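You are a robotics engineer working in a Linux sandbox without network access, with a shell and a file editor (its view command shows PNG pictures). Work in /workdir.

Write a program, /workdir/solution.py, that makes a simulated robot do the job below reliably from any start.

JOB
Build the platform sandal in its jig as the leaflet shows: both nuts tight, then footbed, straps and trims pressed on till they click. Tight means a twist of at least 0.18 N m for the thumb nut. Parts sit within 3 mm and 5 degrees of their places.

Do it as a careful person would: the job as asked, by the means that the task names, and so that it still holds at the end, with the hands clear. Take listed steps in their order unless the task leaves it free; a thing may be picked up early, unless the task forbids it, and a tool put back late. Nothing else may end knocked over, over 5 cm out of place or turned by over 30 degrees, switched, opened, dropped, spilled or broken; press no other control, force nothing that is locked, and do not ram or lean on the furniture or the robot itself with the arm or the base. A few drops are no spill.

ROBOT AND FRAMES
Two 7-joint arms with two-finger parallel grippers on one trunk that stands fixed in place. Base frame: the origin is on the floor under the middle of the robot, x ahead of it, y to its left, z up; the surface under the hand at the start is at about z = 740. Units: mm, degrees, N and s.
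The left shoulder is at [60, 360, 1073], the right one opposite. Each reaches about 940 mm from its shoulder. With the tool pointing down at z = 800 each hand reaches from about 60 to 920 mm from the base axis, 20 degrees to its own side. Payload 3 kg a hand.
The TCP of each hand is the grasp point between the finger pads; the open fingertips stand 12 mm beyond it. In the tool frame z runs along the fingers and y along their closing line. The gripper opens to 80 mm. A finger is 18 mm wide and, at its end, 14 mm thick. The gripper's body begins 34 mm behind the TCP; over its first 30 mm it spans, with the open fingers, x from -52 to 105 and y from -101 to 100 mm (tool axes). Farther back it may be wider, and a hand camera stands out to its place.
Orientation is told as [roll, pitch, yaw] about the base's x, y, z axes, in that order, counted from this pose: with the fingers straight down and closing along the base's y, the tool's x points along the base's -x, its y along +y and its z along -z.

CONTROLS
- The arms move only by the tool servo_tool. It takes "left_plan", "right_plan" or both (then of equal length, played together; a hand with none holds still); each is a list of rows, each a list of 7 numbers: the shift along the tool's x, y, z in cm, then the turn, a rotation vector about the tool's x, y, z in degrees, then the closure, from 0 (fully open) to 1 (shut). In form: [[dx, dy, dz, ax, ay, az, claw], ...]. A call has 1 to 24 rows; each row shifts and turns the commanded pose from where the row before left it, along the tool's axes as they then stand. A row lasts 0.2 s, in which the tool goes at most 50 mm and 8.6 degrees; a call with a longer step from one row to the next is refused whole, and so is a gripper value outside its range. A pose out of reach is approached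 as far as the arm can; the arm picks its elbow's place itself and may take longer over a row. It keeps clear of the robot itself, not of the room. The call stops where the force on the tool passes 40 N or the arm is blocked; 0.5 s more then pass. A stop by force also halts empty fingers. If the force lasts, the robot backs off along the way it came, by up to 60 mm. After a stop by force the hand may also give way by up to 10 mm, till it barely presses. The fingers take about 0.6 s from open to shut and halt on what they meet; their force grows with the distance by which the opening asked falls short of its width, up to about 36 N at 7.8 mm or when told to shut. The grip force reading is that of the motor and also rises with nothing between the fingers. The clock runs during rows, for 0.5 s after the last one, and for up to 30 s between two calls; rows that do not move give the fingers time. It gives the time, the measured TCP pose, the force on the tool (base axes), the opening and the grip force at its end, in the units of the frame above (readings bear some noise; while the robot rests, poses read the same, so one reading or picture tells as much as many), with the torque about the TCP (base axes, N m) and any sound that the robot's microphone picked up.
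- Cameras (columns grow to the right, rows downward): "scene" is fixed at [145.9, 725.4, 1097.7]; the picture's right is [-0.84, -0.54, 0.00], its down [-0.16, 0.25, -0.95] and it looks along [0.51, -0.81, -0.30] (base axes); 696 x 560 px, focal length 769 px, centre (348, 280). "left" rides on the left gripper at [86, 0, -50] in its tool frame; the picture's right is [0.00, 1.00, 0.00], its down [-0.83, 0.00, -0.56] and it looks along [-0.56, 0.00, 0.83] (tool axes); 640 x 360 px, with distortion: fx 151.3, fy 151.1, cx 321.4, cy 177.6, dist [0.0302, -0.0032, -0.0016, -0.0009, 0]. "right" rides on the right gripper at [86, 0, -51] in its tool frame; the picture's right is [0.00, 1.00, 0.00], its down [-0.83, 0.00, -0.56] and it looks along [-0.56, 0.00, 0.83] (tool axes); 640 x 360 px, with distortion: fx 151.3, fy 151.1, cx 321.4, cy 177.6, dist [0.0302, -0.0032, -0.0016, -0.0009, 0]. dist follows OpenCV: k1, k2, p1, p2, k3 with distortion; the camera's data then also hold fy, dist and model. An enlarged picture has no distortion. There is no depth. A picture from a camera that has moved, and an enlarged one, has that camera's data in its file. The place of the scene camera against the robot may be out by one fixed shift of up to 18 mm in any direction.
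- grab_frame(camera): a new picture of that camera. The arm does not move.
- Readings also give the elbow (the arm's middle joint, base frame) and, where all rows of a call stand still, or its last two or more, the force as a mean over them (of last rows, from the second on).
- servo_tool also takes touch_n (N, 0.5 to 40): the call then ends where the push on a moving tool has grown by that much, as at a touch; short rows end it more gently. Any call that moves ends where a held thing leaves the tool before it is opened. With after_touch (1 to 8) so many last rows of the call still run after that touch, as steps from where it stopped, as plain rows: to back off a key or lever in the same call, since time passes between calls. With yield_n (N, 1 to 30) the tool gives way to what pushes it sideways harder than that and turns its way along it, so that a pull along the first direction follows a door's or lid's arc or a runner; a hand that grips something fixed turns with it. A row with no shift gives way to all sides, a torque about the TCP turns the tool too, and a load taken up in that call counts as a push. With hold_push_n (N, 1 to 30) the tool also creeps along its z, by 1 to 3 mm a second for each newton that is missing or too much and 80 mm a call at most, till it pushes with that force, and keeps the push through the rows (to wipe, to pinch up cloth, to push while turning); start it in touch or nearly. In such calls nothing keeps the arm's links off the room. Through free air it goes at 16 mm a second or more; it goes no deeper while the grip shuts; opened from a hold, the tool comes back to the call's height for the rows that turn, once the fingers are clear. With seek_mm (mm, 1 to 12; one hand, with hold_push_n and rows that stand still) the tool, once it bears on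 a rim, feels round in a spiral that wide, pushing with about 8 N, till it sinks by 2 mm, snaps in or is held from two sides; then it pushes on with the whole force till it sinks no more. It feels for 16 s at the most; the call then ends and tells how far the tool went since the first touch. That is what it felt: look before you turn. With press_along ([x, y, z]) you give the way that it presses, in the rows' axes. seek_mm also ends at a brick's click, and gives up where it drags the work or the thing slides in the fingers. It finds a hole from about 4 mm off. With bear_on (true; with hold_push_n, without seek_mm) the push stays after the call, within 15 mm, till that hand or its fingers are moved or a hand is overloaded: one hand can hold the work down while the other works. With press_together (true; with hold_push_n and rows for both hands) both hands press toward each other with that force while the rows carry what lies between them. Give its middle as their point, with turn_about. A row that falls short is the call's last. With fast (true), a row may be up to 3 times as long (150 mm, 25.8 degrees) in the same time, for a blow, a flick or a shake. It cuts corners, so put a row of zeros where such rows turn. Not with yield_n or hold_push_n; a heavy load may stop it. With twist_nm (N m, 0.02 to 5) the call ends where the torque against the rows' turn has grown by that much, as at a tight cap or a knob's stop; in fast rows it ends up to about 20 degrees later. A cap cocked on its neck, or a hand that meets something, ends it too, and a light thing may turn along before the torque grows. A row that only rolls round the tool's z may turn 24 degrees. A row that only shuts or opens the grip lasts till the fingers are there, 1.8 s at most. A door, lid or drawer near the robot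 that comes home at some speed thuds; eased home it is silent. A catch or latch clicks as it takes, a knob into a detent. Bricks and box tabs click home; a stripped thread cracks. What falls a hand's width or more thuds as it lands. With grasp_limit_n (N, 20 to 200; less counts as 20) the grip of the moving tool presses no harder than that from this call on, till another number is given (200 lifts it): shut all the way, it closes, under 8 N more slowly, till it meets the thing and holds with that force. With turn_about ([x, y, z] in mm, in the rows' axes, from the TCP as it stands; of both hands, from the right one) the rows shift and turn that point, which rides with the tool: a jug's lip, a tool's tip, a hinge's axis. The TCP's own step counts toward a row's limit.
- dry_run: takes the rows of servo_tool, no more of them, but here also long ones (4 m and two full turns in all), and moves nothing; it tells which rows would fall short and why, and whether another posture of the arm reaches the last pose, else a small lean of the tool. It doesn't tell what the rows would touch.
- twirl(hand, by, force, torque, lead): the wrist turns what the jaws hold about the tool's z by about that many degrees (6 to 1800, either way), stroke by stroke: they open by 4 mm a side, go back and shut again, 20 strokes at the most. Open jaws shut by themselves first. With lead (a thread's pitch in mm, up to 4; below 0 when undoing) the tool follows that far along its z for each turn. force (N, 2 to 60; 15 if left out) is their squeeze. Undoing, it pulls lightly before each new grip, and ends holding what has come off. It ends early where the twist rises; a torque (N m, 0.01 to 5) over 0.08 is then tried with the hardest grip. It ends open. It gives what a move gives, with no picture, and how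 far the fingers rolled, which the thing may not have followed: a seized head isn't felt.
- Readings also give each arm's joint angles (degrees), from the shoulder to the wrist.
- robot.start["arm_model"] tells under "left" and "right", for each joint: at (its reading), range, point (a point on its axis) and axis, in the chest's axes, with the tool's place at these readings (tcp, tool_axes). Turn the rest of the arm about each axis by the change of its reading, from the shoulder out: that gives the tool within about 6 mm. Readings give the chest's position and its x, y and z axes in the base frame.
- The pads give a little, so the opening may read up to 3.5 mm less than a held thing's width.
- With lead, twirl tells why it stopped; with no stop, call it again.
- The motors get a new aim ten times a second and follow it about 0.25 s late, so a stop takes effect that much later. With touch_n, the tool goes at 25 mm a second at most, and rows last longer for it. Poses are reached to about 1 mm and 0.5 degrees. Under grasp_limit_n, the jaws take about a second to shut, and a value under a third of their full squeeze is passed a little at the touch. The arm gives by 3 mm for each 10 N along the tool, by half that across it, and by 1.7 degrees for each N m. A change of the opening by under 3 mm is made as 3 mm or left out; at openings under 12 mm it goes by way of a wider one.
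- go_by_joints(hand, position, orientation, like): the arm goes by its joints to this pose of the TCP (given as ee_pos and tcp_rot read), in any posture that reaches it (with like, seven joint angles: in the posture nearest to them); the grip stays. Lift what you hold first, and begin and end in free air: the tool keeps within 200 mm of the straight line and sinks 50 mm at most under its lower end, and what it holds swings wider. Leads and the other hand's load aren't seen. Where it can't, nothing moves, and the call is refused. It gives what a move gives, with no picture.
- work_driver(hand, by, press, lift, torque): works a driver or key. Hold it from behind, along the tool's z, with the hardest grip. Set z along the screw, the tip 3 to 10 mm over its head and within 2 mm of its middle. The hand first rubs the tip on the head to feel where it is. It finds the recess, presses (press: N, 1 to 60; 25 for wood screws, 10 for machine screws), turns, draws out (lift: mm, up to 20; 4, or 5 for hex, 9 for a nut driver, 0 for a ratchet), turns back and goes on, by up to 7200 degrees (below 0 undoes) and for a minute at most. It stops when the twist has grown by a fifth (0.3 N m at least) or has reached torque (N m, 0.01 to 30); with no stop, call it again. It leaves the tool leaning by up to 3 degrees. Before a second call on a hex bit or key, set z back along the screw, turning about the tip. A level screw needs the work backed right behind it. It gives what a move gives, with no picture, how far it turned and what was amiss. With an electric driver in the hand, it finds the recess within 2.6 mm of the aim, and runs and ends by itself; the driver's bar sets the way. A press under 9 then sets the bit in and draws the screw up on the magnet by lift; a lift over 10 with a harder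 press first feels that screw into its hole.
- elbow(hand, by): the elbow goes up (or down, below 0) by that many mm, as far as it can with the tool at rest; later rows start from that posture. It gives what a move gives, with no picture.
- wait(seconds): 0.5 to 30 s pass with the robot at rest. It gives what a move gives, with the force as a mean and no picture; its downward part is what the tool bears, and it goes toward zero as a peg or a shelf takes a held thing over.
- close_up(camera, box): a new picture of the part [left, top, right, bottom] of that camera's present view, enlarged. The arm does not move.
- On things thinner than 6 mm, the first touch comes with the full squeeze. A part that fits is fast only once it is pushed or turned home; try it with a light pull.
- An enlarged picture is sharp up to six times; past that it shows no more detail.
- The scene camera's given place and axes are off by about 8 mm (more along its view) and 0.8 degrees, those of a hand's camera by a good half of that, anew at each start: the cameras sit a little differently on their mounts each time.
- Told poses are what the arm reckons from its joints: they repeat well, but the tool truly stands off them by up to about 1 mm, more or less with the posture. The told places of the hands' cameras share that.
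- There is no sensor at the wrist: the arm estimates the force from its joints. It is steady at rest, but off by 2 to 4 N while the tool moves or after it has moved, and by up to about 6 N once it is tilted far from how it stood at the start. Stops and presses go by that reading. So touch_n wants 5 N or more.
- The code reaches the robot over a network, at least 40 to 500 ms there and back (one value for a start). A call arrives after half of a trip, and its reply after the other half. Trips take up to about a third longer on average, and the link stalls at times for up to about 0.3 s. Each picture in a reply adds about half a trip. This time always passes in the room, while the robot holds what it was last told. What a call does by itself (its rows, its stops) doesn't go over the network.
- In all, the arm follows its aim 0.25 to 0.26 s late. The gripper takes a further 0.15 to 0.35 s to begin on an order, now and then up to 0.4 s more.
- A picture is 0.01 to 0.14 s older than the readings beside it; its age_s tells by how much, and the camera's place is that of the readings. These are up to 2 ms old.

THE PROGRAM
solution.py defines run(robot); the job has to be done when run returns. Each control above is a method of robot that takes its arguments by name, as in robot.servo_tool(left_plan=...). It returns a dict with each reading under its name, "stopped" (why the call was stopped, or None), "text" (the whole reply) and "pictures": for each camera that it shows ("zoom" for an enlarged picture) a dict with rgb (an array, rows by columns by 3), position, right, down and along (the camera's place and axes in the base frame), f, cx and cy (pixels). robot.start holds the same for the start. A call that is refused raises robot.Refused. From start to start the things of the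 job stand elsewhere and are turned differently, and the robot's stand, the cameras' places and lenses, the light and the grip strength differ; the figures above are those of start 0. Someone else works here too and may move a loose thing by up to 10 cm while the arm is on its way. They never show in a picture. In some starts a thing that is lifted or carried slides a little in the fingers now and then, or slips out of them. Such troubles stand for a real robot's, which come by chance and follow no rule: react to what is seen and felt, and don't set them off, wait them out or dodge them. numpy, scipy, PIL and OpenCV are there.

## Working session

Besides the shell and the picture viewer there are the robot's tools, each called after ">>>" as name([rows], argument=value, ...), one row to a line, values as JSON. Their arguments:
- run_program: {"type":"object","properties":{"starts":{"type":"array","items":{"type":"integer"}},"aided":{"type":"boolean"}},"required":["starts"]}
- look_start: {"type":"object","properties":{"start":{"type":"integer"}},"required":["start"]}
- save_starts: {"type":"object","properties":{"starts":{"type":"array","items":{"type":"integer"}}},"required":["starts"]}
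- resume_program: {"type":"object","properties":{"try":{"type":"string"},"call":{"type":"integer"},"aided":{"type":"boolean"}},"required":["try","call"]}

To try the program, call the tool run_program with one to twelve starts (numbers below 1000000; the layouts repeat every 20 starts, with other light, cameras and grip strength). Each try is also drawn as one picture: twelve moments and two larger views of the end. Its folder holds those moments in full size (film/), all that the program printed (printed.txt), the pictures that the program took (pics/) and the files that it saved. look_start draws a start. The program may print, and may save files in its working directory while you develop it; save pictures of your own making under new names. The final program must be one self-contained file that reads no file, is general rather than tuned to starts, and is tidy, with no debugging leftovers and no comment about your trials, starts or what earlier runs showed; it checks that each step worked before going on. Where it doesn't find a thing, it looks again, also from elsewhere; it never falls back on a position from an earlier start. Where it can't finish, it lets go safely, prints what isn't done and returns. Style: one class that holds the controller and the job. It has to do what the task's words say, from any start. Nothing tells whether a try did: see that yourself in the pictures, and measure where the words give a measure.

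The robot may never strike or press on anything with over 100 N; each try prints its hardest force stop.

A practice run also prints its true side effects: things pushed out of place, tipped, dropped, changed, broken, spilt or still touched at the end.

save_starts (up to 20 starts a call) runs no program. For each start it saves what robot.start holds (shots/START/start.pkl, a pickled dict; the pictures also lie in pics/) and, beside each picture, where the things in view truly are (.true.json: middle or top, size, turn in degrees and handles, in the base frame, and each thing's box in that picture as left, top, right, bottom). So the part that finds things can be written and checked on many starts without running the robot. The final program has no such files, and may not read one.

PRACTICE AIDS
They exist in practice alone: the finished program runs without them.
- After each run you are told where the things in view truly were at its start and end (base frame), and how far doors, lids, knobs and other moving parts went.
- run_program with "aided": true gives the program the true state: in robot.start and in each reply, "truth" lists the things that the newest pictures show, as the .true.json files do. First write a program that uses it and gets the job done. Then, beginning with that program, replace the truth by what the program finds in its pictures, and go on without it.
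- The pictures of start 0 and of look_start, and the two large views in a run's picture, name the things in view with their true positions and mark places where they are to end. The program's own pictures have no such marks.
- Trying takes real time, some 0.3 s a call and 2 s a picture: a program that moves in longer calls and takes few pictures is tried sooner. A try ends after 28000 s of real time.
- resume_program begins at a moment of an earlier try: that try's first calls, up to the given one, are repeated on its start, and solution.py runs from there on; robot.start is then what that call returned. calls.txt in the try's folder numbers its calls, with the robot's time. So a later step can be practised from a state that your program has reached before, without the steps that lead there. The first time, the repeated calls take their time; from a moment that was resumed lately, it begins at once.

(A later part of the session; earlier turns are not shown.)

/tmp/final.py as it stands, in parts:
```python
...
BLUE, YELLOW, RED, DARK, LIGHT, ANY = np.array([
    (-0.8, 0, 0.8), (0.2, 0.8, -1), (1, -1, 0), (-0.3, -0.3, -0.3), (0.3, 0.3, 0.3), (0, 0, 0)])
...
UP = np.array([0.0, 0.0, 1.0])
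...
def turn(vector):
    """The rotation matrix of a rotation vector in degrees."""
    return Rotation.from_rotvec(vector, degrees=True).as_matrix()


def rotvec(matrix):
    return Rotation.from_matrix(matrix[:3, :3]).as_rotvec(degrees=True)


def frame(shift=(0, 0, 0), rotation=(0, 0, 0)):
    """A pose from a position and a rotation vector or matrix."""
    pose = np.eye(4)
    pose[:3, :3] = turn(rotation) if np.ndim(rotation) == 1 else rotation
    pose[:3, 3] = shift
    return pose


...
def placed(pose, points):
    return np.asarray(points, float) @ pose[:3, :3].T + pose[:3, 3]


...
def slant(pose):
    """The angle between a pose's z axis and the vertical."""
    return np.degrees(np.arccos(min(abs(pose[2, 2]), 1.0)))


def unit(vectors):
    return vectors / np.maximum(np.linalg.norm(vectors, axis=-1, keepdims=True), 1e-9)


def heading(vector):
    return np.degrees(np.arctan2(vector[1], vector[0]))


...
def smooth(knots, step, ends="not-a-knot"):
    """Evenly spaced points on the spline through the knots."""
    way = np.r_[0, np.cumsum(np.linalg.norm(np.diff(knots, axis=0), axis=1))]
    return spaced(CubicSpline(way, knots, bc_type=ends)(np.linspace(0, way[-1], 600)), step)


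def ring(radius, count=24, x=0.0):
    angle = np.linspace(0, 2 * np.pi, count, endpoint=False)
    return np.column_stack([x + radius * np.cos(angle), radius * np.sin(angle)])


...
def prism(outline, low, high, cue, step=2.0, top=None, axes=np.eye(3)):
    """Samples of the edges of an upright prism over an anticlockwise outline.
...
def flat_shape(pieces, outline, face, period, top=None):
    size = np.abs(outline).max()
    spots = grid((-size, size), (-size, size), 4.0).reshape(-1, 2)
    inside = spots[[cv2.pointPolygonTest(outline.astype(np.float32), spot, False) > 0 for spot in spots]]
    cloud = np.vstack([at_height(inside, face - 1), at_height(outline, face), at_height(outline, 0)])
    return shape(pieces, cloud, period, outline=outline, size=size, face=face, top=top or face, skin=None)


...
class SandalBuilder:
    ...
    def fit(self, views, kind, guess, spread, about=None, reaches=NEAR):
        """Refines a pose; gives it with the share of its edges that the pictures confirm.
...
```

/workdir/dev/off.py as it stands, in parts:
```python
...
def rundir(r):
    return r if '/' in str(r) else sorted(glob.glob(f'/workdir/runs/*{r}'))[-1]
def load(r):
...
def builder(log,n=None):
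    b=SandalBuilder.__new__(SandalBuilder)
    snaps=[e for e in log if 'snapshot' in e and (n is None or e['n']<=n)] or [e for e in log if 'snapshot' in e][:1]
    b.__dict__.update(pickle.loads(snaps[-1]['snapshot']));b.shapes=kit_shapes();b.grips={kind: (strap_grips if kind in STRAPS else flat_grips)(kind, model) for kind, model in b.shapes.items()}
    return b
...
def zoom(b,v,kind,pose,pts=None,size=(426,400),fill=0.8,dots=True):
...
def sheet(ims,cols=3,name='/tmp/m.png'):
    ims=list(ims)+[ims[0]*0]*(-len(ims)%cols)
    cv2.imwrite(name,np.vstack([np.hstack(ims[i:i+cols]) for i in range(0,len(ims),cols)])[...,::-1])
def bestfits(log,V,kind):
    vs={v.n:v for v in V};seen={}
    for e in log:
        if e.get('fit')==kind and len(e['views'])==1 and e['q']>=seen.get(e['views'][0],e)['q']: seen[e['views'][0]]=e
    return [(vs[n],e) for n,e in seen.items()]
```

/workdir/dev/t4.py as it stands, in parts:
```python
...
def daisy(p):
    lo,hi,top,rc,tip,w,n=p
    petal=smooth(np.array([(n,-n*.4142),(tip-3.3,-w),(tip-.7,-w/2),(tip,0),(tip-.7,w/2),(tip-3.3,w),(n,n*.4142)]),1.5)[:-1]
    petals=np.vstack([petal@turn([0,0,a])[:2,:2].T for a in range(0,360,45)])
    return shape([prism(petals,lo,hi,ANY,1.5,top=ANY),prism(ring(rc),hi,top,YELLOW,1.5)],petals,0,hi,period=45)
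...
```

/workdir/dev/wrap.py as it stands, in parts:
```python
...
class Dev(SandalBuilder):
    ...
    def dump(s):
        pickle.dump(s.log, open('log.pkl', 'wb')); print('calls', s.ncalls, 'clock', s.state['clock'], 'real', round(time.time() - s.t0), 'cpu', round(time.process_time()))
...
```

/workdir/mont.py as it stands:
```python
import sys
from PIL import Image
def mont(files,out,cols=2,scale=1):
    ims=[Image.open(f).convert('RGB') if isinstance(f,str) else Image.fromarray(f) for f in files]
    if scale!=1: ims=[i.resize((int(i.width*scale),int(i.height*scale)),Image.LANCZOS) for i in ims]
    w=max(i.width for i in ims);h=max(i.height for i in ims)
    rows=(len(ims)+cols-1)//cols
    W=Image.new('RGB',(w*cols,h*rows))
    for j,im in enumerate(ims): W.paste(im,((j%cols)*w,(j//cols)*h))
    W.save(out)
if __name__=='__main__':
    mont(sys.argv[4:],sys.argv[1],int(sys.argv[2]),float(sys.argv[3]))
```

```bash
cd /workdir; for s in 63 68; do echo == $s; awk '/STEP 10 daisy $/{f=1} f' runs/028_start$s/notes.txt | grep -v 'feel 6' | awk '/STEP 11/{exit} {print}' | awk 'NR<34 || /TROUBLE|AGAIN/{print; next} {a[n++]=$0} END{for(i=n-14;i<n;i++) print a[i]}' | cut -c1-130; done
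```

```text
== 63
619 t1568 STEP 10 daisy 
622 t1574   inspect [0.77, 0.77, 0.77, 0.77, 0.77, 0.77] [2.6 0.5 0. ] [-0.  -0.   0.1]
624 t1576   inspect [0.78, 0.78, 0.78, 0.78, 0.78, 0.78] [ 0.5  0.4 -0.1] [-0.  -0.  -0.3]
625 t1580   feel 10  [ 0.3 -0.  -0.5] [0.8, 0.0, 0.9] None
625 t1580 take daisy right w 37.838653011046155 [692.  -1. 766.  -0.  -0. 180.] cost 2.8
628 t1584   load q0.20 [ 0.1 -0.3 -0.7] [ 0.6 -0.3 -0.4] gap 36.7
631 t1592   sight plate q0.88 [ 0.3  0.1 -0. ] [0. 0. 0.]
633 t1594   load q0.26 [ 0.3  0.  -0.2] [ 0.3  0.7 -0. ] gap 36.7
635 t1598    hop 0 [0. 0. 0.] [-0.1 -0.  -5.1] 5.1 False
638 t1602    hop 1 [0.5 0.4 0. ] [ 0.3  0.2 -5. ] 5.0 False
641 t1607    hop 2 [-0.1 -0.9 -0. ] [-0.6 -0.5 -4.9] 4.9 False
644 t1611    hop 3 [-0.7  0.9  0. ] [-0.5  0.6 -5.2] 5.2 False
647 t1616    hop 4 [ 1.3 -0.2 -0. ] [ 1.4  0.3 -4.1] 4.1 False
650 t1620    hop 5 [-1.2 -0.8 -0. ] [-1.3 -0.8 -5. ] 5.0 False
653 t1624    hop 6 [0.4 1.5 0. ] [ 0.   1.5 -4.8] 4.9 False
656 t1629    hop 7 [ 0.8 -1.5 -0. ] [ 0.4 -0.8 -5. ] 5.0 False
659 t1632   sight plate q0.88 [ 0.5  0.1 -0. ] [0. 0. 0.]
661 t1634   load q0.24 [ 0.2 -0.  -0.3] [ 0.2  1.6 -0.1] gap 36.7
663 t1638    hop 8 [-1.7  0.7  0.1] [-1.9  0.7 -5.2] 5.3 False
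666 t1643    hop 9 [ 1.8  0.7 -0. ] [ 1.5  0.8 -5. ] 4.9 False
669 t1647    hop 10 [-0.9 -1.8 -0. ] [-1.1 -1.9 -5.2] 5.2 False
672 t1651    hop 11 [-0.6  2.1  0.1] [-0.8  2.3 -5.2] 5.2 False
675 t1656    hop 12 [ 1.9 -1.2 -0.1] [ 1.9 -0.9 -4.6] 4.5 False
678 t1660    hop 13 [-2.3 -0.5  0.1] [-2.7 -0.5 -5. ] 5.1 False
681 t1664    hop 14 [ 1.4  2.  -0. ] [ 1.   1.9 -5.2] 5.2 False
684 t1668    hop 15 [ 0.3 -2.5 -0.1] [ 0.4 -2.7 -5.3] 5.2 False
687 t1671   sight plate q0.90 [ 0.2  0.2 -0. ] [0. 0. 0.]
689 t1674   load q0.23 [ 0.3 -0.1 -0.3] [-0.1  1.7  0.2] gap 36.7
691 t1678    hop 16 [0. 0. 0.] [-0.4 -0.2 -5.5] 5.6 False
694 t1682    hop 17 [ 0.6  0.  -0. ] [-0.5  0.1 -5.1] 5.2 False
697 t1686    hop 18 [-0.7 -0.6  0. ] [-0.8 -0.4 -5.2] 5.3 False
700 t1691    hop 19 [0.1 1.1 0. ] [-0.3  0.9 -5.2] 5.3 False
703 t1695    hop 20 [ 0.8 -1.  -0.1] [-0.3 -0.5 -5.4] 5.4 False
797 t1828 TROUBLE ['attempt', 'carry_out', 'carry_out', 'lower'] Trouble('the daisy would not go onto its seat')
797 t1828 STEP 10 daisy AGAIN
849 t1923 take daisy right w 37.838653011046155 [693.  -2. 766.  -0.  -0. 181.] cost 2.8
852 t1927   load q0.19 [ 0.5 -0.3 -0.2] [ 0.6 -0.5 -0. ] gap 36.7
855 t1935   sight plate q0.86 [ 0.3  0.5 -0. ] [0. 0. 0.]
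857 t1937   load q0.25 [ 0.5  0.  -0.3] [0.2 0.8 0.1] gap 36.7
859 t1941    hop 0 [0. 0. 0.] [ 0.5  0.1 -5.2] 5.2 False
862 t1946    hop 1 [0.5 0.4 0. ] [ 0.4 -0.  -4.8] 4.8 False
865 t1950    hop 2 [-0.1 -0.9 -0. ] [-0.7 -0.5 -4.9] 4.9 False
868 t1954    hop 3 [-0.7  0.9  0. ] [-0.8  0.9 -4.9] 4.9 False
871 t1959    hop 4 [ 1.3 -0.2 -0. ] [ 1.5 -0.3 -1.3] 1.3 False
872 t1961    press 12 -0.2999999999999545 [-3.8, -2.6, 10.5] None
873 t1964    ! servo_tool snap 
873 t1964    press 20 -1.1000000000000227 [-6.0, -4.3, 19.9] snap
879 t1971   sight footbed q0.57 [ 0.5 -0.2  0.6] [ 0.  -0.5 -0.1]
880 t1971   sight daisy q0.72 [ 0.3  0.3 -0.7] [ 0.1 -0.1 -0.2]
== 68
539 t1139 STEP 10 daisy 
543 t1147   inspect [0.74, 0.74, 0.76, 0.74, 0.74, 0.76] [-1.4 -0.1 -0.1] [-0.   0.   0.2]
545 t1148   inspect [0.72, 0.72, 0.72, 0.72, 0.72, 0.72] [-0.   0.2 -0.1] [-0.   0.  -0.1]
546 t1151   feel 10  [ 0.5 -0.1 -1. ] [0.4, 0.5, 0.7] None
546 t1151 take daisy right w 37.838653011046155 [ 509. -140.  755.   -0.    0.   14.] cost 2.7
549 t1154   load q0.20 [ 0.4 -0.  -0.8] [-0.   0.4 -0.3] gap 37.0
551 t1156   sight plate q0.85 [-0.2  0.3 -0. ] [0. 0. 0.]
553 t1157   load q0.25 [ 0.4 -0.1 -0.3] [-0.1  0.6 -0.2] gap 37.0
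555 t1160    hop 0 [0. 0. 0.] [-0.6 -0.1 -4.9] 4.9 False
558 t1163    hop 1 [ 0.5  0.4 -0. ] [ 0.4  1.  -4.7] 4.7 False
561 t1166    hop 2 [-0.1 -0.9  0. ] [-0.4 -1.5 -4.9] 4.9 False
564 t1169    hop 3 [-0.7  0.9  0. ] [-0.7  1.3 -4.8] 4.8 False
567 t1172    hop 4 [ 1.3 -0.3 -0. ] [ 1.3 -0.1 -4.4] 4.3 False
570 t1175    hop 5 [-1.2 -0.8  0. ] [-1.4 -1.  -4.7] 4.7 False
573 t1178    hop 6 [ 0.4  1.5 -0. ] [ 0.3  2.1 -4.8] 4.8 False
576 t1182    hop 7 [ 0.8 -1.5 -0. ] [ 0.7 -1.8 -4.7] 4.7 False
579 t1183   sight plate q0.81 [-0.2  0.5 -0. ] [0. 0. 0.]
581 t1185   load q0.24 [ 0.3  0.  -0.3] [-0.1  0.8  0.1] gap 37.0
583 t1187    hop 8 [-1.7  0.7  0.1] [-1.7  0.8 -4.9] 5.0 False
586 t1190    hop 9 [ 1.8  0.7 -0.1] [ 1.7 -0.  -4.4] 4.4 False
589 t1193    hop 10 [-0.9 -1.8  0. ] [-1.5 -1.5 -5. ] 5.1 False
592 t1197    hop 11 [-0.6  2.1  0. ] [-0.5  2.4 -5. ] 5.0 False
595 t1200    hop 12 [ 1.9 -1.2 -0.1] [ 1.3 -1.4 -5.1] 5.1 False
598 t1203    hop 13 [-2.3 -0.5  0.1] [-2.8 -0.4 -5.1] 5.2 False
601 t1206    hop 14 [ 1.4  2.  -0.1] [ 1.4  2.5 -4.9] 4.9 False
604 t1209    hop 15 [ 0.3 -2.5  0. ] [ 0.  -2.1 -5.1] 5.1 False
607 t1211   sight plate q0.87 [ 0.3  0.4 -0. ] [0. 0. 0.]
609 t1212   load q0.23 [ 0.  0. -0.] [0.  1.2 0.2] gap 37.0
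611 t1215    hop 16 [0. 0. 0.] [-0.6 -0.3 -5. ] 5.0 False
614 t1218    hop 17 [ 0.6  0.  -0. ] [ 0.8  0.  -5. ] 4.9 False
617 t1221    hop 18 [-0.7 -0.6  0. ] [-0.8 -0.6 -5.1] 5.1 False
620 t1224    hop 19 [ 0.1  1.1 -0. ] [-0.5  1.1 -5.1] 5.1 False
623 t1227    hop 20 [ 0.8 -1.  -0. ] [ 0.4 -0.9 -5.1] 5.1 False
717 t1319 TROUBLE ['attempt', 'carry_out', 'carry_out', 'lower'] Trouble('the daisy would not go onto its seat')
717 t1319 STEP 10 daisy AGAIN
909 t1544    hop 37 [-0.9  1.1  0.1] [-1.6  1.3 -4.6] 4.8 False
912 t1547    hop 38 [ 1.6 -0.2 -0.2] [ 1.2 -0.1 -4.3] 4.2 False
915 t1550    hop 39 [-1.4 -1.   0.1] [-2.3 -0.1 -4.5] 4.8 False
918 t1552   sight plate q0.82 [-0.3  0.  -0. ] [0. 0. 0.]
920 t1553   load q0.26 [-0.5 -0.   0.2] [-0.   1.1 -0.1] gap 37.0
922 t1556    hop 40 [ 0.4  1.8 -0. ] [-0.1  1.9 -4.7] 4.6 False
925 t1559    hop 41 [ 1.  -1.7 -0.1] [ 0.5 -1.9 -4.7] 4.5 False
928 t1562    hop 42 [-2.   0.6  0.3] [-2.9  1.  -4.4] 4.7 False
931 t1565    hop 43 [ 1.9  0.9 -0.2] [ 1.9  0.7 -1.3] 1.0 False
932 t1567    press 12 -0.2999999999999545 [-2.2, -1.9, 11.5] None
933 t1570    ! servo_tool snap 
933 t1570    press 20 -1.1999999999999318 [-6.6, -3.7, 20.3] snap
939 t1574   sight footbed q0.60 [ 0.2  0.2 -0.1] [-0.2 -0.2 -0. ]
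940 t1574   sight daisy q0.71 [-0.2  0.2 -0.7] [-0.  -0.2 -0.2]
```

```bash
cd /workdir; cat > /tmp/a.py <<'EOF'
import glob,re,numpy as np,collections,sys
for kind in ('daisy','button','nut','toe strap','instep strap','footbed'):
    out=collections.defaultdict(list)
    for f in sorted(glob.glob('runs/02[2-8]_start*/notes.txt')):
        step=None;last=None
        for l in list(open(f))+['STEP 99 end ']:
            m=re.search(r'STEP \d+ (.*?) (AGAIN)?$',l.rstrip('\n'))
            if m:
                if last and step==kind: out[f[5:8]].append(f[14:16]+':'+last)
                step=m.group(1);last=None
            m=re.search(r'hop (\d+) \[(.*?)\] \[(.*?)\]',l)
            if m:
                d=[float(x) for x in m.group(3).split()]
                last=m.group(1)+(f'({d[0]:.1f},{d[1]:.1f})' if kind=='daisy' else '')
    print(kind)
    for r,v in out.items(): print('  ',r,' '.join(v if kind=='daisy' else [x.split(':')[1] for x in v]))
EOF
python /tmp/a.py
```

```text
daisy
   023 20:0(0.2,0.5) 20:9(1.5,0.5) 22:22(1.5,0.5) 23:4(1.2,-0.4) 27:4(2.0,-0.1) 32:30(2.2,-0.1) 36:9(1.9,0.9) 38:4(1.2,0.5) 39:9(1.9,0.7)
   025 22:4(1.5,-0.3) 25:4(1.1,-0.1) 31:1(1.0,0.5) 33:0(0.6,-0.0)
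   026 40:4(1.0,-0.2) 41:1(0.2,1.0) 44:4(1.1,-0.3) 49:9(1.5,0.1) 50:0(0.7,-1.0) 52:1(0.6,0.5) 53:0(0.2,0.2) 54:1(1.3,0.1) 55:0(0.4,-0.0) 57:4(1.3,0.4) 59:4(1.4,0.1)
   028 46:1(0.3,0.4) 49:4(1.7,-0.1) 50:1(0.6,0.4) 52:9(1.5,0.9) 53:0(0.4,-0.0) 54:4(0.6,-0.5) 62:1(0.2,0.1) 63:47(-3.9,-0.7) 63:4(1.5,-0.3) 67:4(0.8,0.3) 68:47(-3.6,-1.3) 68:43(1.9,0.7) 76:1(0.9,0.3) 78:2(0.6,-0.5)
button
   023 3 0 0 7 0 5 1 0
   025 1 1 1
   026 0 2 0 1 0 0 0 1 0 0 1 0 3 0 1
   028 0 1 1 0 1 0 0 0 2 2 1
nut
   023 0 3 0 0 0 1 0 1 0 0 0 0 0 2 4 0 9 1 0 0 4 0 0
   024 0
   025 0 1 0 1 0 0 0 4 1 0 1
   026 0 2 1 0 0 1 0 0 0 4 0 0 0 0 3 2 10 0 4 0 0 1 0 1 1
   028 0 4 0 0 0 0 1 6 1 1 0 6 0 0 1 0 4 0 0 0 0 1 0 0 0
toe strap
   023 0 47 1 0 0 0 0 0 0 1 1
   025 0 0 0 0
   026 0 0 0 0 0 0 0 20 0 0 0 2
   028 0 1 0 6 1 0 0 0 0 0 0 4
instep strap
   023 1 0 0 0 1 6 2 1
   025 0 0 1 0
   026 0 0 1 1 2 0 0 5 2 1 0 0
   028 7 0 0 0 10 12 0 0 0 0 0 1
footbed
   023 1 0 1 0 0 0 0 0 0 0 1
   025 0 0 0 1 0
   026 0 0 1 0 0 1 0 1 0 0 0 0
   028 0 0 0 0 0 0 1 0 0 0 0 0
```

```bash
cd /workdir/dev; cat > /tmp/a.py <<'EOF'
from off import *
cases=[]
for d in sorted(glob.glob('/workdir/runs/02[568]_start*')):
    try: log,V=load(d)
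    except Exception: continue
    for v,e in bestfits(log,V,'daisy'):
        t=[t for t in v.truth or [] if 'daisy' in t['name']]
        if not t: continue
        t=t[0]
        if np.linalg.norm(placed(e['pose'],(0,0,8))-t['centre'])>6: continue
        tag='held' if 'check_load' in v.tag else 'inspect' if 'inspect' in v.tag else 'sits' if 'sits' in v.tag else 'survey'
        cases.append((d[-11:],tag,v,e['pose'],t,e['q']))
pickle.dump(cases,open('/tmp/daisy.pkl','wb'))
print(cases[0][4])
for tag in ('held','inspect','sits','survey'):
    C=[c for c in cases if c[1]==tag]
    E=np.array([c[2].tool[:3,:3].T@(placed(c[3],(0,0,8))-c[4]['centre']) for c in C])
    print(tag,len(C),'err in tool axes',E.mean(0).round(2).tolist(),E.std(0).round(2).tolist(),'q',np.percentile([c[5] for c in C],[5,50]).round(2).tolist(),'slant',np.mean([slant(c[3]) for c in C]).round(1))
b=builder(log)
H=[c for c in cases if c[1]=='held'][::17][:3];I=[c for c in cases if c[1]=='inspect'][::21][:3]
sheet([zoom(b,c[2],'daisy',c[3],size=(480,420),fill=.85) for c in H+I])
EOF
python - < /tmp/a.py
```

```text
{'name': 'daisy trim', 'centre': [790.0, -102.0, 758.0], 'size': [38.0, 38.0, 16.0], 'yaw': 90.0, 'tilt': 0, 'foot_top_z': [750.0, 765.0]}
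held 85 err in tool axes [1.56, 0.03, 0.41] [0.82, 0.63, 0.74] q [0.57, 0.63] slant 0.8
inspect 82 err in tool axes [0.74, -0.19, 0.62] [0.73, 0.59, 0.75] q [0.75, 0.79] slant 0.5
sits 28 err in tool axes [0.42, 0.12, 1.31] [0.53, 0.55, 0.7] q [0.47, 0.73] slant 0.1
survey 342 err in tool axes [-0.98, -0.19, 0.32] [0.75, 1.1, 1.01] q [0.66, 0.79] slant 0.9
```

View /tmp/m.png

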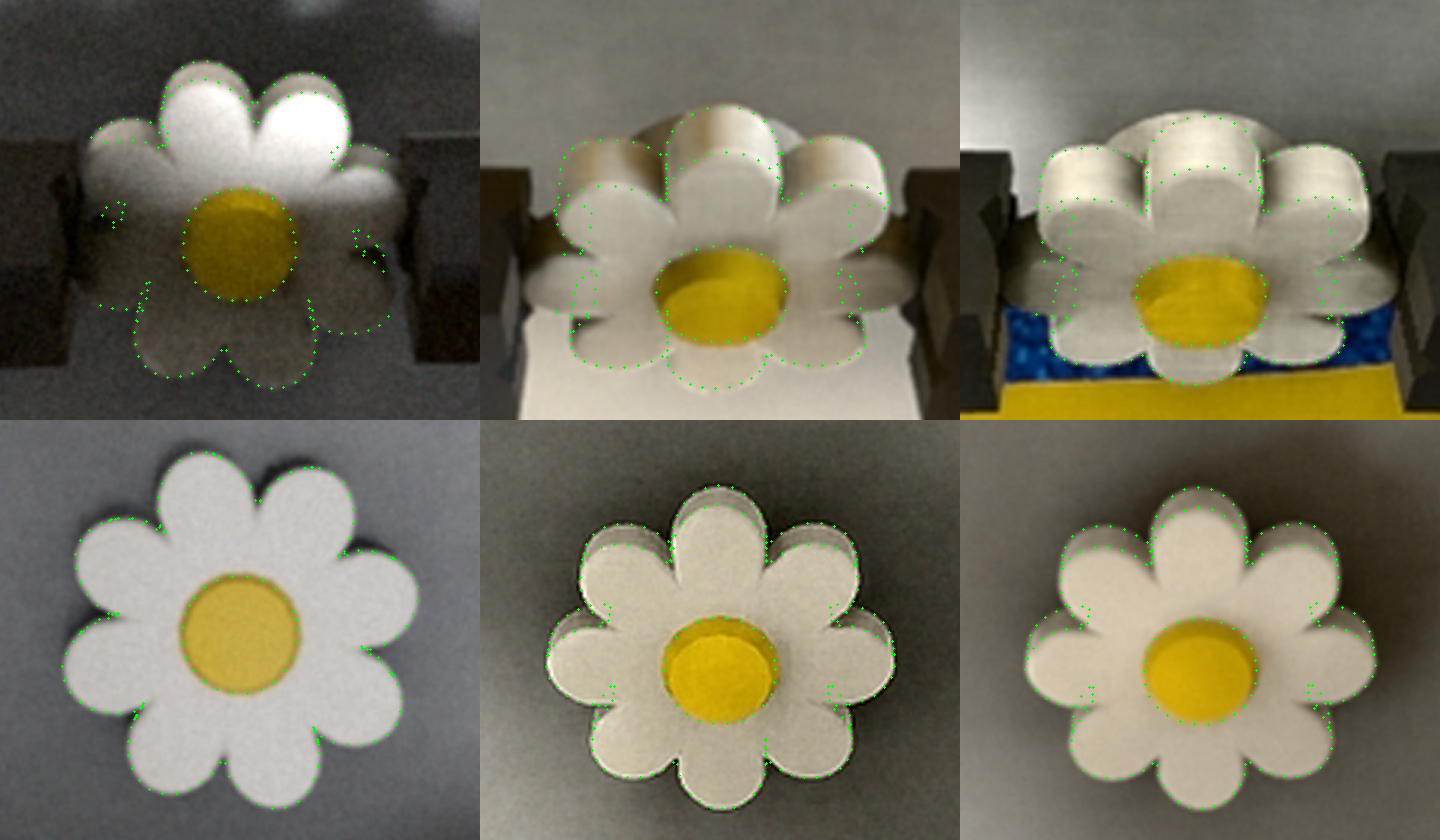

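```bash
cd /workdir/dev; cat > /tmp/b.py <<'EOF'
from off import *
import random
cases=pickle.load(open('/tmp/daisy.pkl','rb'));random.seed(1);random.shuffle(cases)
log=pickle.load(open(rundir('028_start67')+'/log.pkl','rb'));b=builder(log)
def model(z0=8.9,z1=13.8,rc=6,zc=16,hub=None,R=19,w=5,crease=True):
    petal = smooth(np.array([(12, -w), (R-3.3, -4.4*w/5), (R-.7, -2.2*w/5), (R, 0), (R-.7, 2.2*w/5), (R-3.3, 4.4*w/5), (12, w)]), 1.5)
    petals = np.vstack([petal[:-1] @ turn([0, 0, angle])[:2, :2].T for angle in range(0, 360, 45)])
    P=[prism(petals, z0, z1, ANY, 1.5, top=ANY), prism(ring(rc), z1, zc, YELLOW, 1.5,top=ANY if crease==2 else None)]
    return flat_shape(P,petals, z1, 45, top=16)
def ev(m,N=24):
    b.shapes['daisy']=m;out=[]
    for tag in ('held','inspect','survey'):
        Q=[];E=[];S=[]
        for _,_,v,g,t,_ in [c for c in cases if c[1]==tag and c[5]>0.55][:N]:
            b.lens[v.hand]=v.lens
            if tag=='held':
                g=frame(placed(g,(0,0,8))-8*UP,[0,0,heading(g[:3,0])])
                p,q=b.fit([v],'daisy',g,(3,1,3,2,6,2),about=v.tool)
            else:
                g=frame([*g[:2,3],t['centre'][2]-8],[0,0,heading(g[:3,0])])
                p,q=b.fit([v],'daisy',g,(4,4,.4,.1,.1,8))
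            Q.append(q);E.append(v.tool[:3,:3].T@(placed(p,(0,0,8))-t['centre']));S.append(rotvec(v.tool[:3,:3].T@p[:3,:3]@turn([0,0,-heading(p[:3,0])])@v.tool[:3,:3])[1])
        out.append(f"{tag} q {np.mean(Q):.2f} ex {np.mean(E,0)[0]:+.2f} ez {np.mean(E,0)[2]:+.2f}"+(f" pitch {np.mean(S):+.1f}" if tag=='held' else ''))
    return ' | '.join(out)
EOF
cat /tmp/b.py - > /tmp/a.py <<'EOF'
for z0,z1 in ((8.9,13.8),(8,13.8),(8,14.5),(9,15),(8,15),(7,14),(10,14.5),(8,13),(9,14.4)):
    print(z0,z1,ev(model(z0,z1)),flush=True)
EOF
python - < /tmp/a.py
```

```text
8.9 13.8 held q 0.65 ex +1.48 ez +0.43 pitch +0.5 | inspect q 0.76 ex +1.36 ez +0.11 | survey q 0.79 ex -0.90 ez -0.43
8 13.8 held q 0.64 ex +0.89 ez +0.66 pitch +0.9 | inspect q 0.69 ex +1.29 ez +0.13 | survey q 0.74 ex -0.92 ez -0.42
8 14.5 held q 0.56 ex +1.24 ez +1.10 pitch +1.0 | inspect q 0.61 ex +1.77 ez +0.13 | survey q 0.69 ex -0.89 ez -0.44
9 15 held q 0.57 ex +1.15 ez +1.54 pitch +0.9 | inspect q 0.60 ex +1.97 ez +0.14 | survey q 0.71 ex -0.88 ez -0.45
8 15 held q 0.51 ex +1.24 ez +1.40 pitch +0.4 | inspect q 0.56 ex +2.07 ez +0.14 | survey q 0.66 ex -0.88 ez -0.46
7 14 held q 0.57 ex +1.11 ez +0.73 pitch +0.8 | inspect q 0.62 ex +1.50 ez +0.12 | survey q 0.68 ex -0.91 ez -0.43
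10 14.5 held q 0.60 ex +1.72 ez +0.97 pitch +0.6 | inspect q 0.74 ex +1.86 ez +0.12 | survey q 0.78 ex -0.87 ez -0.46
8 13 held q 0.62 ex +1.16 ez -0.12 pitch +0.5 | inspect q 0.75 ex +0.86 ez +0.04 | survey q 0.78 ex -0.94 ez -0.42
9 14.4 held q 0.64 ex +1.23 ez +1.07 pitch +0.8 | inspect q 0.70 ex +1.61 ez +0.15 | survey q 0.76 ex -0.90 ez -0.43
```

```bash
cd /workdir/dev; cat /tmp/b.py - > /tmp/a.py <<'EOF'
for k in (dict(z0=9,z1=13),dict(z0=8.5,z1=13),dict(z0=8,z1=12),dict(z0=9,z1=12),dict(z0=8.5,z1=12.5),dict(z0=7,z1=12),dict(z0=9,z1=13,zc=15),dict(z0=8,z1=12,zc=14),dict(z0=8,z1=12,zc=15),dict(z0=9,z1=13,zc=15,crease=2),dict(z0=8,z1=12,zc=14,crease=2),dict(z0=9,z1=13,zc=15,w=5.3),dict(z0=9,z1=13,zc=15,w=4.7)):
    print(k,ev(model(**k)),flush=True)
H=[c for c in cases if c[1]=='held' and c[5]>0.6][:6]
b.shapes['daisy']=model()
sheet([zoom(b,c[2],'daisy',c[3],size=(500,440),fill=.8,dots=False) for c in H])
EOF
python - < /tmp/a.py
```

```text
{'z0': 9, 'z1': 13} held q 0.58 ex +1.40 ez +0.02 pitch -1.0 | inspect q 0.72 ex +1.11 ez -0.03 | survey q 0.77 ex -0.92 ez -0.45
{'z0': 8.5, 'z1': 13} held q 0.60 ex +1.32 ez -0.08 pitch -0.2 | inspect q 0.75 ex +0.99 ez +0.00 | survey q 0.78 ex -0.93 ez -0.43
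{'z0': 8, 'z1': 12} held q 0.52 ex +1.42 ez -0.78 pitch -1.4 | inspect q 0.66 ex +0.51 ez -0.10 | survey q 0.75 ex -0.97 ez -0.43
{'z0': 9, 'z1': 12} held q 0.48 ex +1.21 ez -0.09 pitch -3.4 | inspect q 0.58 ex +0.85 ez -0.06 | survey q 0.72 ex -0.98 ez -0.43
{'z0': 8.5, 'z1': 12.5} held q 0.55 ex +1.34 ez -0.36 pitch -1.4 | inspect q 0.69 ex +0.82 ez -0.07 | survey q 0.76 ex -0.94 ez -0.44
{'z0': 7, 'z1': 12} held q 0.58 ex +1.15 ez -0.97 pitch +0.2 | inspect q 0.71 ex +0.25 ez -0.07 | survey q 0.76 ex -0.98 ez -0.41
{'z0': 9, 'z1': 13, 'zc': 15} held q 0.58 ex +1.51 ez -0.27 pitch -0.1 | inspect q 0.75 ex +1.04 ez -0.03 | survey q 0.78 ex -0.92 ez -0.45
{'z0': 8, 'z1': 12, 'zc': 14} held q 0.57 ex +1.45 ez -1.03 pitch -1.0 | inspect q 0.71 ex +0.41 ez -0.12 | survey q 0.78 ex -0.97 ez -0.43
{'z0': 8, 'z1': 12, 'zc': 15} held q 0.58 ex +1.24 ez -0.75 pitch -1.5 | inspect q 0.69 ex +0.52 ez -0.10 | survey q 0.77 ex -0.96 ez -0.43
{'z0': 9, 'z1': 13, 'zc': 15, 'crease': 2} held q 0.55 ex +1.63 ez -0.18 pitch -1.0 | inspect q 0.71 ex +1.08 ez -0.04 | survey q 0.76 ex -0.92 ez -0.45
{'z0': 8, 'z1': 12, 'zc': 14, 'crease': 2} held q 0.54 ex +1.47 ez -0.94 pitch -1.5 | inspect q 0.68 ex +0.47 ez -0.12 | survey q 0.75 ex -0.97 ez -0.43
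{'z0': 9, 'z1': 13, 'zc': 15, 'w': 5.3} held q 0.56 ex +1.11 ez +0.06 pitch -0.2 | inspect q 0.69 ex +1.04 ez +0.04 | survey q 0.72 ex -0.92 ez -0.40
{'z0': 9, 'z1': 13, 'zc': 15, 'w': 4.7} held q 0.58 ex +1.81 ez -0.57 pitch +0.1 | inspect q 0.70 ex +1.09 ez -0.09 | survey q 0.73 ex -0.92 ez -0.48
```

View /tmp/m.png

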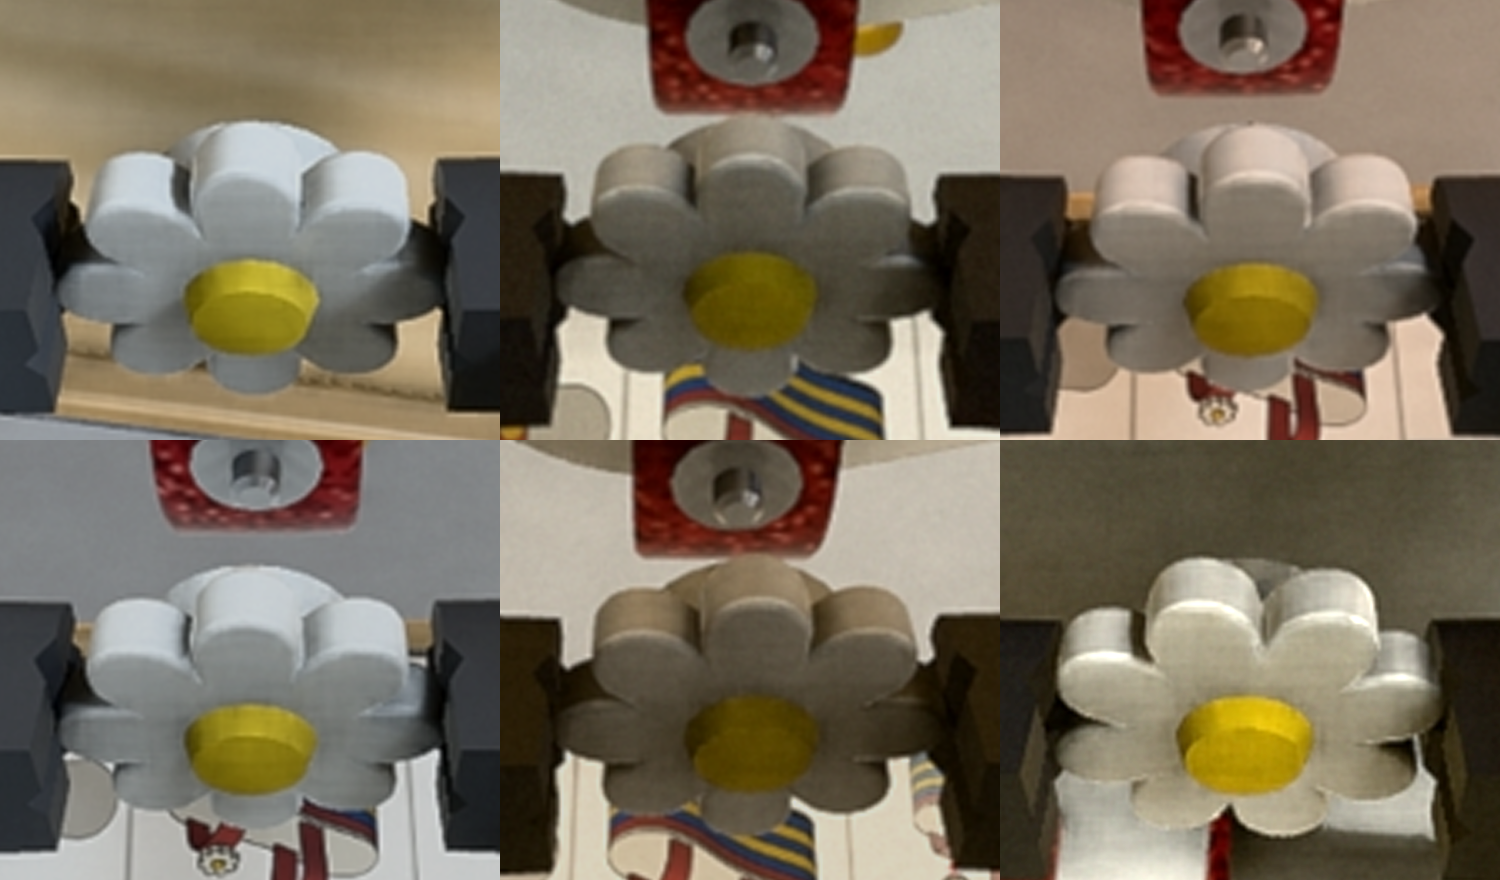

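```bash
cd /workdir/dev; cat >> /tmp/b.py <<'EOF'
def lathe(profile,cue):
    profile=np.array(profile,float);slopes=unit(np.diff(profile,axis=0));out=[]
    for k,(r,z) in enumerate(profile[1:-1],1):
        rim=prism(ring(r,32),z,z,cue,1.4)
        two,one=(dz*rim['two']-dr*UP for dr,dz in slopes[k-1:k+1]);out.append({**rim,'one':one,'two':two})
    return out
def model2(z0=7,z1=13,rc=6,rt=4.7,zb=13,zc=16,R=19,w=5,w2=4.4,w3=2.2):
    petal = smooth(np.array([(12, -w), (R-3.3, -w2), (R-.7, -w3), (R, 0), (R-.7, w3), (R-3.3, w2), (12, w)]), 1.5)
    petals = np.vstack([petal[:-1] @ turn([0, 0, angle])[:2, :2].T for angle in range(0, 360, 45)])
    P=[prism(petals, z0, z1, ANY, 1.5, top=ANY), *lathe([(0,zb),(rc,zb),(rt,zc),(0,zc)],YELLOW)]
    return flat_shape(P,petals, z1, 45, top=16)
EOF
cat /tmp/b.py - > /tmp/a.py <<'EOF'
import re
x=dict(z0=7.5,z1=13,rc=6,rt=4.8,zb=13.5,zc=16,w=5,w2=4.4,w3=2.2,R=19)
def score(x):
    s=ev(model2(**x),N=10);q=[float(a) for a in re.findall(r'q ([\d.]+)',s)];return q[0]+q[1]+.5*q[2],s
import builtins
def ev(m,N):
    b.shapes['daisy']=m;Q=[]
    for tag in ('held','inspect'):
        for _,_,v,g,t,_ in [c for c in cases if c[1]==tag and c[5]>0.55][:N]:
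            b.lens[v.hand]=v.lens
            if tag=='held': p,q=b.fit([v],'daisy',frame(placed(g,(0,0,8))-8*UP,[0,0,heading(g[:3,0])]),(3,1,3,2,1,2),about=v.tool,reaches=(12,8,5,3,2))
            else: p,q=b.fit([v],'daisy',frame([*g[:2,3],t['centre'][2]-8],[0,0,heading(g[:3,0])]),(4,4,.4,.1,.1,8))
            Q.append(q)
    return np.mean(Q)
best=ev(model2(**x),14);print(best,flush=True);t0=time.time()
for step in (.5,.5,.25,.25,.12):
    for k in x:
        for s in (step,-step):
            moved=False
            while time.time()-t0<500:
                y={**x,k:x[k]+s*(0.5 if k[0] in 'wRr' else 1)};q=ev(model2(**y),14)
                if q<=best+.001: break
                x,best,moved=y,q,True
            if moved: break
    print(round(best,3),{k:round(v,2) for k,v in x.items()},flush=True)
exec(open('/tmp/b.py').read());print(ev(model2(**x)))
EOF
python - < /tmp/a.py
```

```text
0.6678811621947671
0.731 {'z0': 8.0, 'z1': 13, 'rc': 6.5, 'rt': 5.3, 'zb': 13.5, 'zc': 16, 'w': 5, 'w2': 4.4, 'w3': 2.45, 'R': 19}
0.731 {'z0': 8.0, 'z1': 13, 'rc': 6.5, 'rt': 5.3, 'zb': 13.5, 'zc': 16, 'w': 5, 'w2': 4.4, 'w3': 2.45, 'R': 19}
0.739 {'z0': 8.0, 'z1': 13, 'rc': 6.38, 'rt': 5.3, 'zb': 13.5, 'zc': 16, 'w': 5, 'w2': 4.4, 'w3': 2.33, 'R': 18.88}
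0.739 {'z0': 8.0, 'z1': 13, 'rc': 6.38, 'rt': 5.3, 'zb': 13.5, 'zc': 16, 'w': 5, 'w2': 4.4, 'w3': 2.33, 'R': 18.88}
0.741 {'z0': 8.0, 'z1': 13, 'rc': 6.38, 'rt': 5.3, 'zb': 13.5, 'zc': 16, 'w': 4.94, 'w2': 4.4, 'w3': 2.33, 'R': 18.88}
held q 0.69 ex +1.28 ez -0.19 pitch +0.3 | inspect q 0.80 ex +0.88 ez -0.02 | survey q 0.81 ex -0.93 ez -0.44
```

```bash
cd /workdir/dev; cat > /tmp/a.py <<'EOF'
from off import *
import collections
R=collections.defaultdict(list)
for d in sorted(glob.glob('/workdir/runs/02[68]_start*')):
    try: log,V=load(d)
    except Exception: continue
    for kind,name,c in (('daisy','daisy',8),('button','button',7),('nut','nut',5),('plate','strap ',None)):
        if kind=='button' and '026' in d: continue
        for v,e in bestfits(log,V,kind):
            tag='held' if 'check_load' in v.tag else 'inspect' if 'inspect' in v.tag else 'sits' if 'sits' in v.tag else 'seat' if 'sight_seat' in v.tag else 'survey'
            for t in v.truth or []:
                if kind=='plate':
                    if t['name'] in('toe strap','instep strap') and np.linalg.norm(e['pose'][:2,3]-t['centre'][:2])<5 and e['q']>.6:
                        R[kind,t['name']].append(v.tool[:3,:3].T@np.r_[e['pose'][:2,3]-t['centre'][:2],0])
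                elif name in t['name'] and np.linalg.norm(placed(e['pose'],(0,0,c))-t['centre'])<5 and e['q']>.55 and slant(v.tool)<(5 if tag in('held','inspect') else 90):
                    if tag=='inspect': tag+='-far' if np.linalg.norm(v.tool[:3,3]-t['centre'])>75 else '-near'
                    R[kind,tag].append(v.tool[:3,:3].T@(placed(e['pose'],(0,0,c))-t['centre']));break
for k in sorted(R): E=np.array(R[k]);print(k,len(E),E.mean(0).round(2).tolist(),E.std(0).round(2).tolist())
EOF
python - < /tmp/a.py
```

```text
('button', 'held') 26 [0.08, 0.15, -0.75] [0.57, 0.58, 0.75]
('button', 'inspect-far') 16 [0.17, 0.14, -0.49] [0.38, 0.59, 0.98]
('button', 'inspect-near') 16 [0.11, 0.12, -0.68] [0.54, 0.78, 0.82]
('button', 'sits') 11 [0.37, 0.11, -0.4] [0.49, 0.41, 0.75]
('button', 'survey') 70 [-1.14, 0.03, -0.52] [0.73, 0.91, 0.84]
('daisy', 'held') 65 [1.51, 0.03, 0.42] [0.79, 0.66, 0.76]
('daisy', 'inspect-far') 30 [0.81, -0.16, 0.44] [0.6, 0.54, 0.74]
('daisy', 'inspect-near') 29 [0.98, -0.29, 0.66] [0.57, 0.6, 0.78]
('daisy', 'sits') 22 [0.37, 0.07, 1.35] [0.57, 0.55, 0.72]
('daisy', 'survey') 132 [-1.17, 0.1, -0.12] [0.78, 1.09, 0.79]
('nut', 'held') 115 [0.15, 0.05, -0.87] [0.6, 0.69, 0.81]
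('nut', 'inspect-far') 70 [-0.12, 0.16, -0.73] [0.61, 0.72, 0.81]
('nut', 'inspect-near') 66 [0.02, -0.01, -0.98] [0.54, 0.68, 0.73]
('nut', 'sits') 48 [0.32, 0.23, -0.77] [0.52, 0.48, 0.67]
('nut', 'survey') 117 [-0.4, 0.0, -1.75] [0.83, 0.69, 1.03]
('plate', 'instep strap') 26 [0.08, 0.2, 0.01] [0.43, 0.51, 0.02]
('plate', 'toe strap') 42 [0.15, -0.03, -0.01] [0.51, 0.41, 0.02]
```

```bash
cd /workdir/dev; sed -i "s/t\['centre'\]\[2\]-8\]/t['centre'][2]-7.25]/; s/g=frame(placed(g,(0,0,8))-8\*UP,/g=frame(placed(g,(0,0,8))-8*UP+v.tool[:3,:3]@(-1.3,0,-1.1),/" /tmp/b.py; cat /tmp/b.py - > /tmp/a.py <<'EOF'
for d in (0,-1,-1.5,-2):
  for R in (18.9,19.1):
    x={'z0': 8.0+d, 'z1': 13+d, 'rc': 6.4, 'rt': 5.3, 'zb': 13.5+d, 'zc': 16+d, 'w': 5, 'w2': 4.4, 'w3': 2.35, 'R': R}
    print(d,R,ev(model2(**x),N=36),flush=True)
EOF
python - < /tmp/a.py
```

```text
0 18.9 held q 0.68 ex +0.97 ez -0.10 pitch +0.2 | inspect q 0.79 ex +1.19 ez -0.65 | survey q 0.80 ex -0.60 ez -1.10
0 19.1 held q 0.68 ex +0.54 ez +0.17 pitch +0.4 | inspect q 0.74 ex +1.08 ez -0.58 | survey q 0.76 ex -0.62 ez -1.06
-1 18.9 held q 0.68 ex +0.84 ez -1.01 pitch +0.2 | inspect q 0.80 ex +0.62 ez -0.77 | survey q 0.80 ex -0.64 ez -1.09
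-1 19.1 held q 0.68 ex +0.38 ez -0.73 pitch +0.3 | inspect q 0.79 ex +0.50 ez -0.66 | survey q 0.78 ex -0.66 ez -1.04
-1.5 18.9 held q 0.68 ex +0.78 ez -1.47 pitch +0.1 | inspect q 0.78 ex +0.34 ez -0.82 | survey q 0.80 ex -0.66 ez -1.08
-1.5 19.1 held q 0.68 ex +0.31 ez -1.18 pitch +0.2 | inspect q 0.80 ex +0.21 ez -0.71 | survey q 0.79 ex -0.69 ez -1.03
-2 18.9 held q 0.68 ex +0.72 ez -1.93 pitch +0.1 | inspect q 0.76 ex +0.06 ez -0.88 | survey q 0.79 ex -0.68 ez -1.08
-2 19.1 held q 0.68 ex +0.25 ez -1.64 pitch +0.2 | inspect q 0.80 ex -0.07 ez -0.77 | survey q 0.79 ex -0.71 ez -1.02
```

```bash
cd /workdir; sh() { sed 's/stopped in row [0-9]* ([a-z]* hand): the force on the tool changed by as much as was asked; the commanded pose[^[]*/T /' | cut -c1-150; }; echo == 54; awk '/STEP 6 nut $/{f=1} f' runs/028_start54/notes.txt | awk '/AGAIN/{exit} {print}' | sh; echo == 78; grep -B8 -A8 limit runs/028_start78/notes.txt | sh; echo == 52; awk '/STEP 0/{f=1} f' runs/028_start52/notes.txt | awk '/AGAIN/{exit} {print}' | sh; grep -B9 -A1 'met something' runs/028_start52/notes.txt | sh
```

```text
== 54
240 t532 STEP 6 nut 
243 t540   inspect [0.93, 0.93, 0.94, 0.93, 0.93, 0.94] [1.3 0.4 0.1] [0.  0.  0.2]
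245 t542   inspect [0.9, 0.9, 0.93, 0.89, 0.89, 0.92] [0.8 0.3 0.1] [0. 0. 0.]
246 t544   feel 10  [0.7 0.1 0.5] [0.5, 0.9, 0.9] None
246 t544 take nut right w 26.0 [ 690. -169.  764.    0.    0.  150.] cost 7.7
249 t547   load q0.92 [ 0.2 -0.4 -0.8] [-0.1 -0.7  0.2] gap 23.5
251 t550   sight blue layer q0.76 [ 0.3 -0.5 -0.9] [-0.   0.  -0.4]
253 t552   load q0.93 [-0. -0. -0.] [-0.1  0.5  0.2] gap 23.5
255 t554   feel 6 T [-0.2 -0.  14.4] [-2.1, 0.4, -4.0] None
255 t554    hop 0 [0. 0. 0.] [  0.2   0.1 -13.4] 13.4 False
258 t557   feel 6 T [-0.8  0.5 13.7] [-2.0, -0.3, 0.6] None
258 t557    hop 1 [-0.1  0.6 -0. ] [ -0.1   1.6 -12.7] 12.7 False
261 t561   feel 6 T [ 0.1 -1.  15.9] [-0.9, -0.7, 1.0] None
261 t561    hop 2 [ 0.7 -0.5  0. ] [  1.6  -1.2 -14.9] 14.9 False
264 t564   feel 6 T [-0.6  0.2 13.7] [-1.6, -0.2, -0.7] None
264 t564    hop 3 [-1.1 -0.1 -0. ] [ -0.9   0.4 -12.7] 12.7 False
267 t568   feel 6 T [-0.4  0.4 13.8] [-0.1, 0.9, 1.0] None
267 t568    hop 4 [0.8 1.  0. ] [  0.8   1.5 -12.8] 12.8 False
270 t571   feel 6 T [ 0.3 -0.3 15.9] [0.3, -0.4, 1.1] None
270 t571    hop 5 [ 0.1 -1.5  0. ] [  0.3  -1.9 -14.9] 14.9 False
273 t574   feel 6 T [ 0.5  0.  16.2] [0.5, 0.1, 0.3] None
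273 t574    hop 6 [-1.1  1.1 -0. ] [ -1.3   0.7 -15.2] 15.2 False
273 t574 TROUBLE ['attempt', 'carry_out', 'carry_out', 'lower'] Trouble('the nut would not go onto its seat')
== 78
97 t132   load q0.88 [-0.1  0.1  0.1] [ 0.3 -0.1 -0. ] gap 56.4
99 t135   feel 6  [ 0.3 -0.1 -0.2] [2.0, 0.7, 0.2] None
99 t135    hop 0 [0. 0. 0.] [  0.2  -0.1 -57.8] 57.8 False
100 t140   feel 14  [ 0.3 -0.6  2.2] [-1.8, -1.3, 7.9] None
105 t144   sight blue layer q0.88 [ 0.3 -1.  -0.1] [-0.  -0.  -0.1]
105 t144 STEP 1 yellow layer 
108 t147   inspect [0.96, 0.96, 0.98, 0.96, 0.96, 0.98] [-0.4 -0.8  0.1] [-0. -0. -0.]
110 t148   inspect [0.96, 0.96, 0.97, 0.96, 0.96, 0.97] [-0.2  0.1  0.1] [ 0. -0. -0.]
111 t151    ! servo_tool  stopped in row 10 (right hand): the force on the tool passed its limit at 40 N (the readings are from after the stop); the c
111 t151   feel 10 stopped in row 10 (right hand): the force on the tool passed its limit at 40 N (the readings are from after the stop); the commande
111 t151 take yellow layer right w 57 [ 683. -360.  763.    0.   -0.  180.] cost 4.7
114 t154   load q0.93 [ 0.2  0.4 -0.3] [ 0.1  0.  -0.2] gap 56.4
116 t158   load q0.91 [-0.   0.1  0. ] [ 0.4 -0.1  0.1] gap 56.4
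118 t160   feel 6  [ 0.2  0.7 -0.2] [-0.6, 0.7, 0.9] None
118 t160    hop 0 [0. 0. 0.] [ -0.6   0.2 -45.8] 45.8 False
119 t164   feel 14  [-0.2  0.7  2.1] [1.4, 0.8, 4.3] None
124 t168   sight yellow layer q0.86 [0.4 0.4 0.2] [ 0.   0.1 -0.1]
124 t168 STEP 2 blue layer 
== 52
0 t0 STEP 0 blue layer 
82 t129 survey [('nut', 665, -161, 755, 0.95), ('but', 647, -104, 756, 0.88), ('nut', 650, 12, 755, 0.86), ('dai', 688, -52, 757, 0.83), ('toe', 767, 
85 t131   inspect [0.92, 0.92, 0.93, 0.92, 0.92, 0.93] [ 0.3 -0.4 -0. ] [-0.   0.   0.1]
87 t133   inspect [0.9, 0.9, 0.92, 0.91, 0.91, 0.92] [ 0.2 -0.7 -0.1] [-0.   0.   0.1]
88 t136   feel 10  [ 0.4 -0.9  0. ] [-1.7, 1.4, -0.2] None
88 t136 take blue layer right w 57 [ 633. -370.  764.   -0.    0.  180.] cost 4.6
91 t140   load q0.88 [3.1 0.8 1.6] [-0.6 -0.3 -0.2] gap 56.0
93 t144   load q0.92 [ 0.4  0.2 -0.3] [ 0.6 -0.3  0.1] gap 56.0
93 t144 TROUBLE ['attempt', 'carry_out', 'carry_out', 'lower'] Trouble('the blue layer has slid too far in the fingers')
659 t1430   inspect [0.77, 0.77, 0.79, 0.78, 0.77, 0.72, 0.25, 0.25, 0.26, 0.27, 0.35, 0.38, 0.35, 0.36, 0.35] [-0.1  0.1  0.1] [-0.  -0.   0.1]
660 t1433   feel 10  [-0.8 -0.7 -1. ] [1.8, -0.5, 3.5] None
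660 t1433 take toe strap left w 3 [ 731.   25.  774.   -0.   -0. -116.] cost 13.3
663 t1436   load q0.82 [ 0.7  0.4 -1.4] [-0.  -0.2 -0.6] gap 3.4
663 t1436 set_down [669. 102. 774.  -0.   0.  -3.]
665 t1443   feel 6  [-0.4 -0.4  0.2] [1.5, -1.7, 1.8] None
672 t1458   inspect [0.78, 0.79, 0.68, 0.79, 0.79, 0.71, 0.31, 0.32, 0.37, 0.15, 0.17, 0.16, 0.21, 0.19, 0.21] [-2.7  0.2  0. ] [ 0.  -0.   1.1]
674 t1460   inspect [0.82, 0.81, 0.8, 0.81, 0.82, 0.81, 0.26, 0.27, 0.29, 0.15, 0.25, 0.26, 0.14, 0.14, 0.24] [ 0.4 -1.2 -0.1] [-0.  -0.  -0.1]
675 t1463   feel 10 T [-14.1   0.6  14.1] [-3.2, 4.8, -2.2] None
676 t1464 TROUBLE ['carry_out', 'carry_out', 'fetch', 'reach_for'] Trouble('the hand met something on its way to the toe strap')
676 t1464 STEP 8 toe strap AGAIN
```

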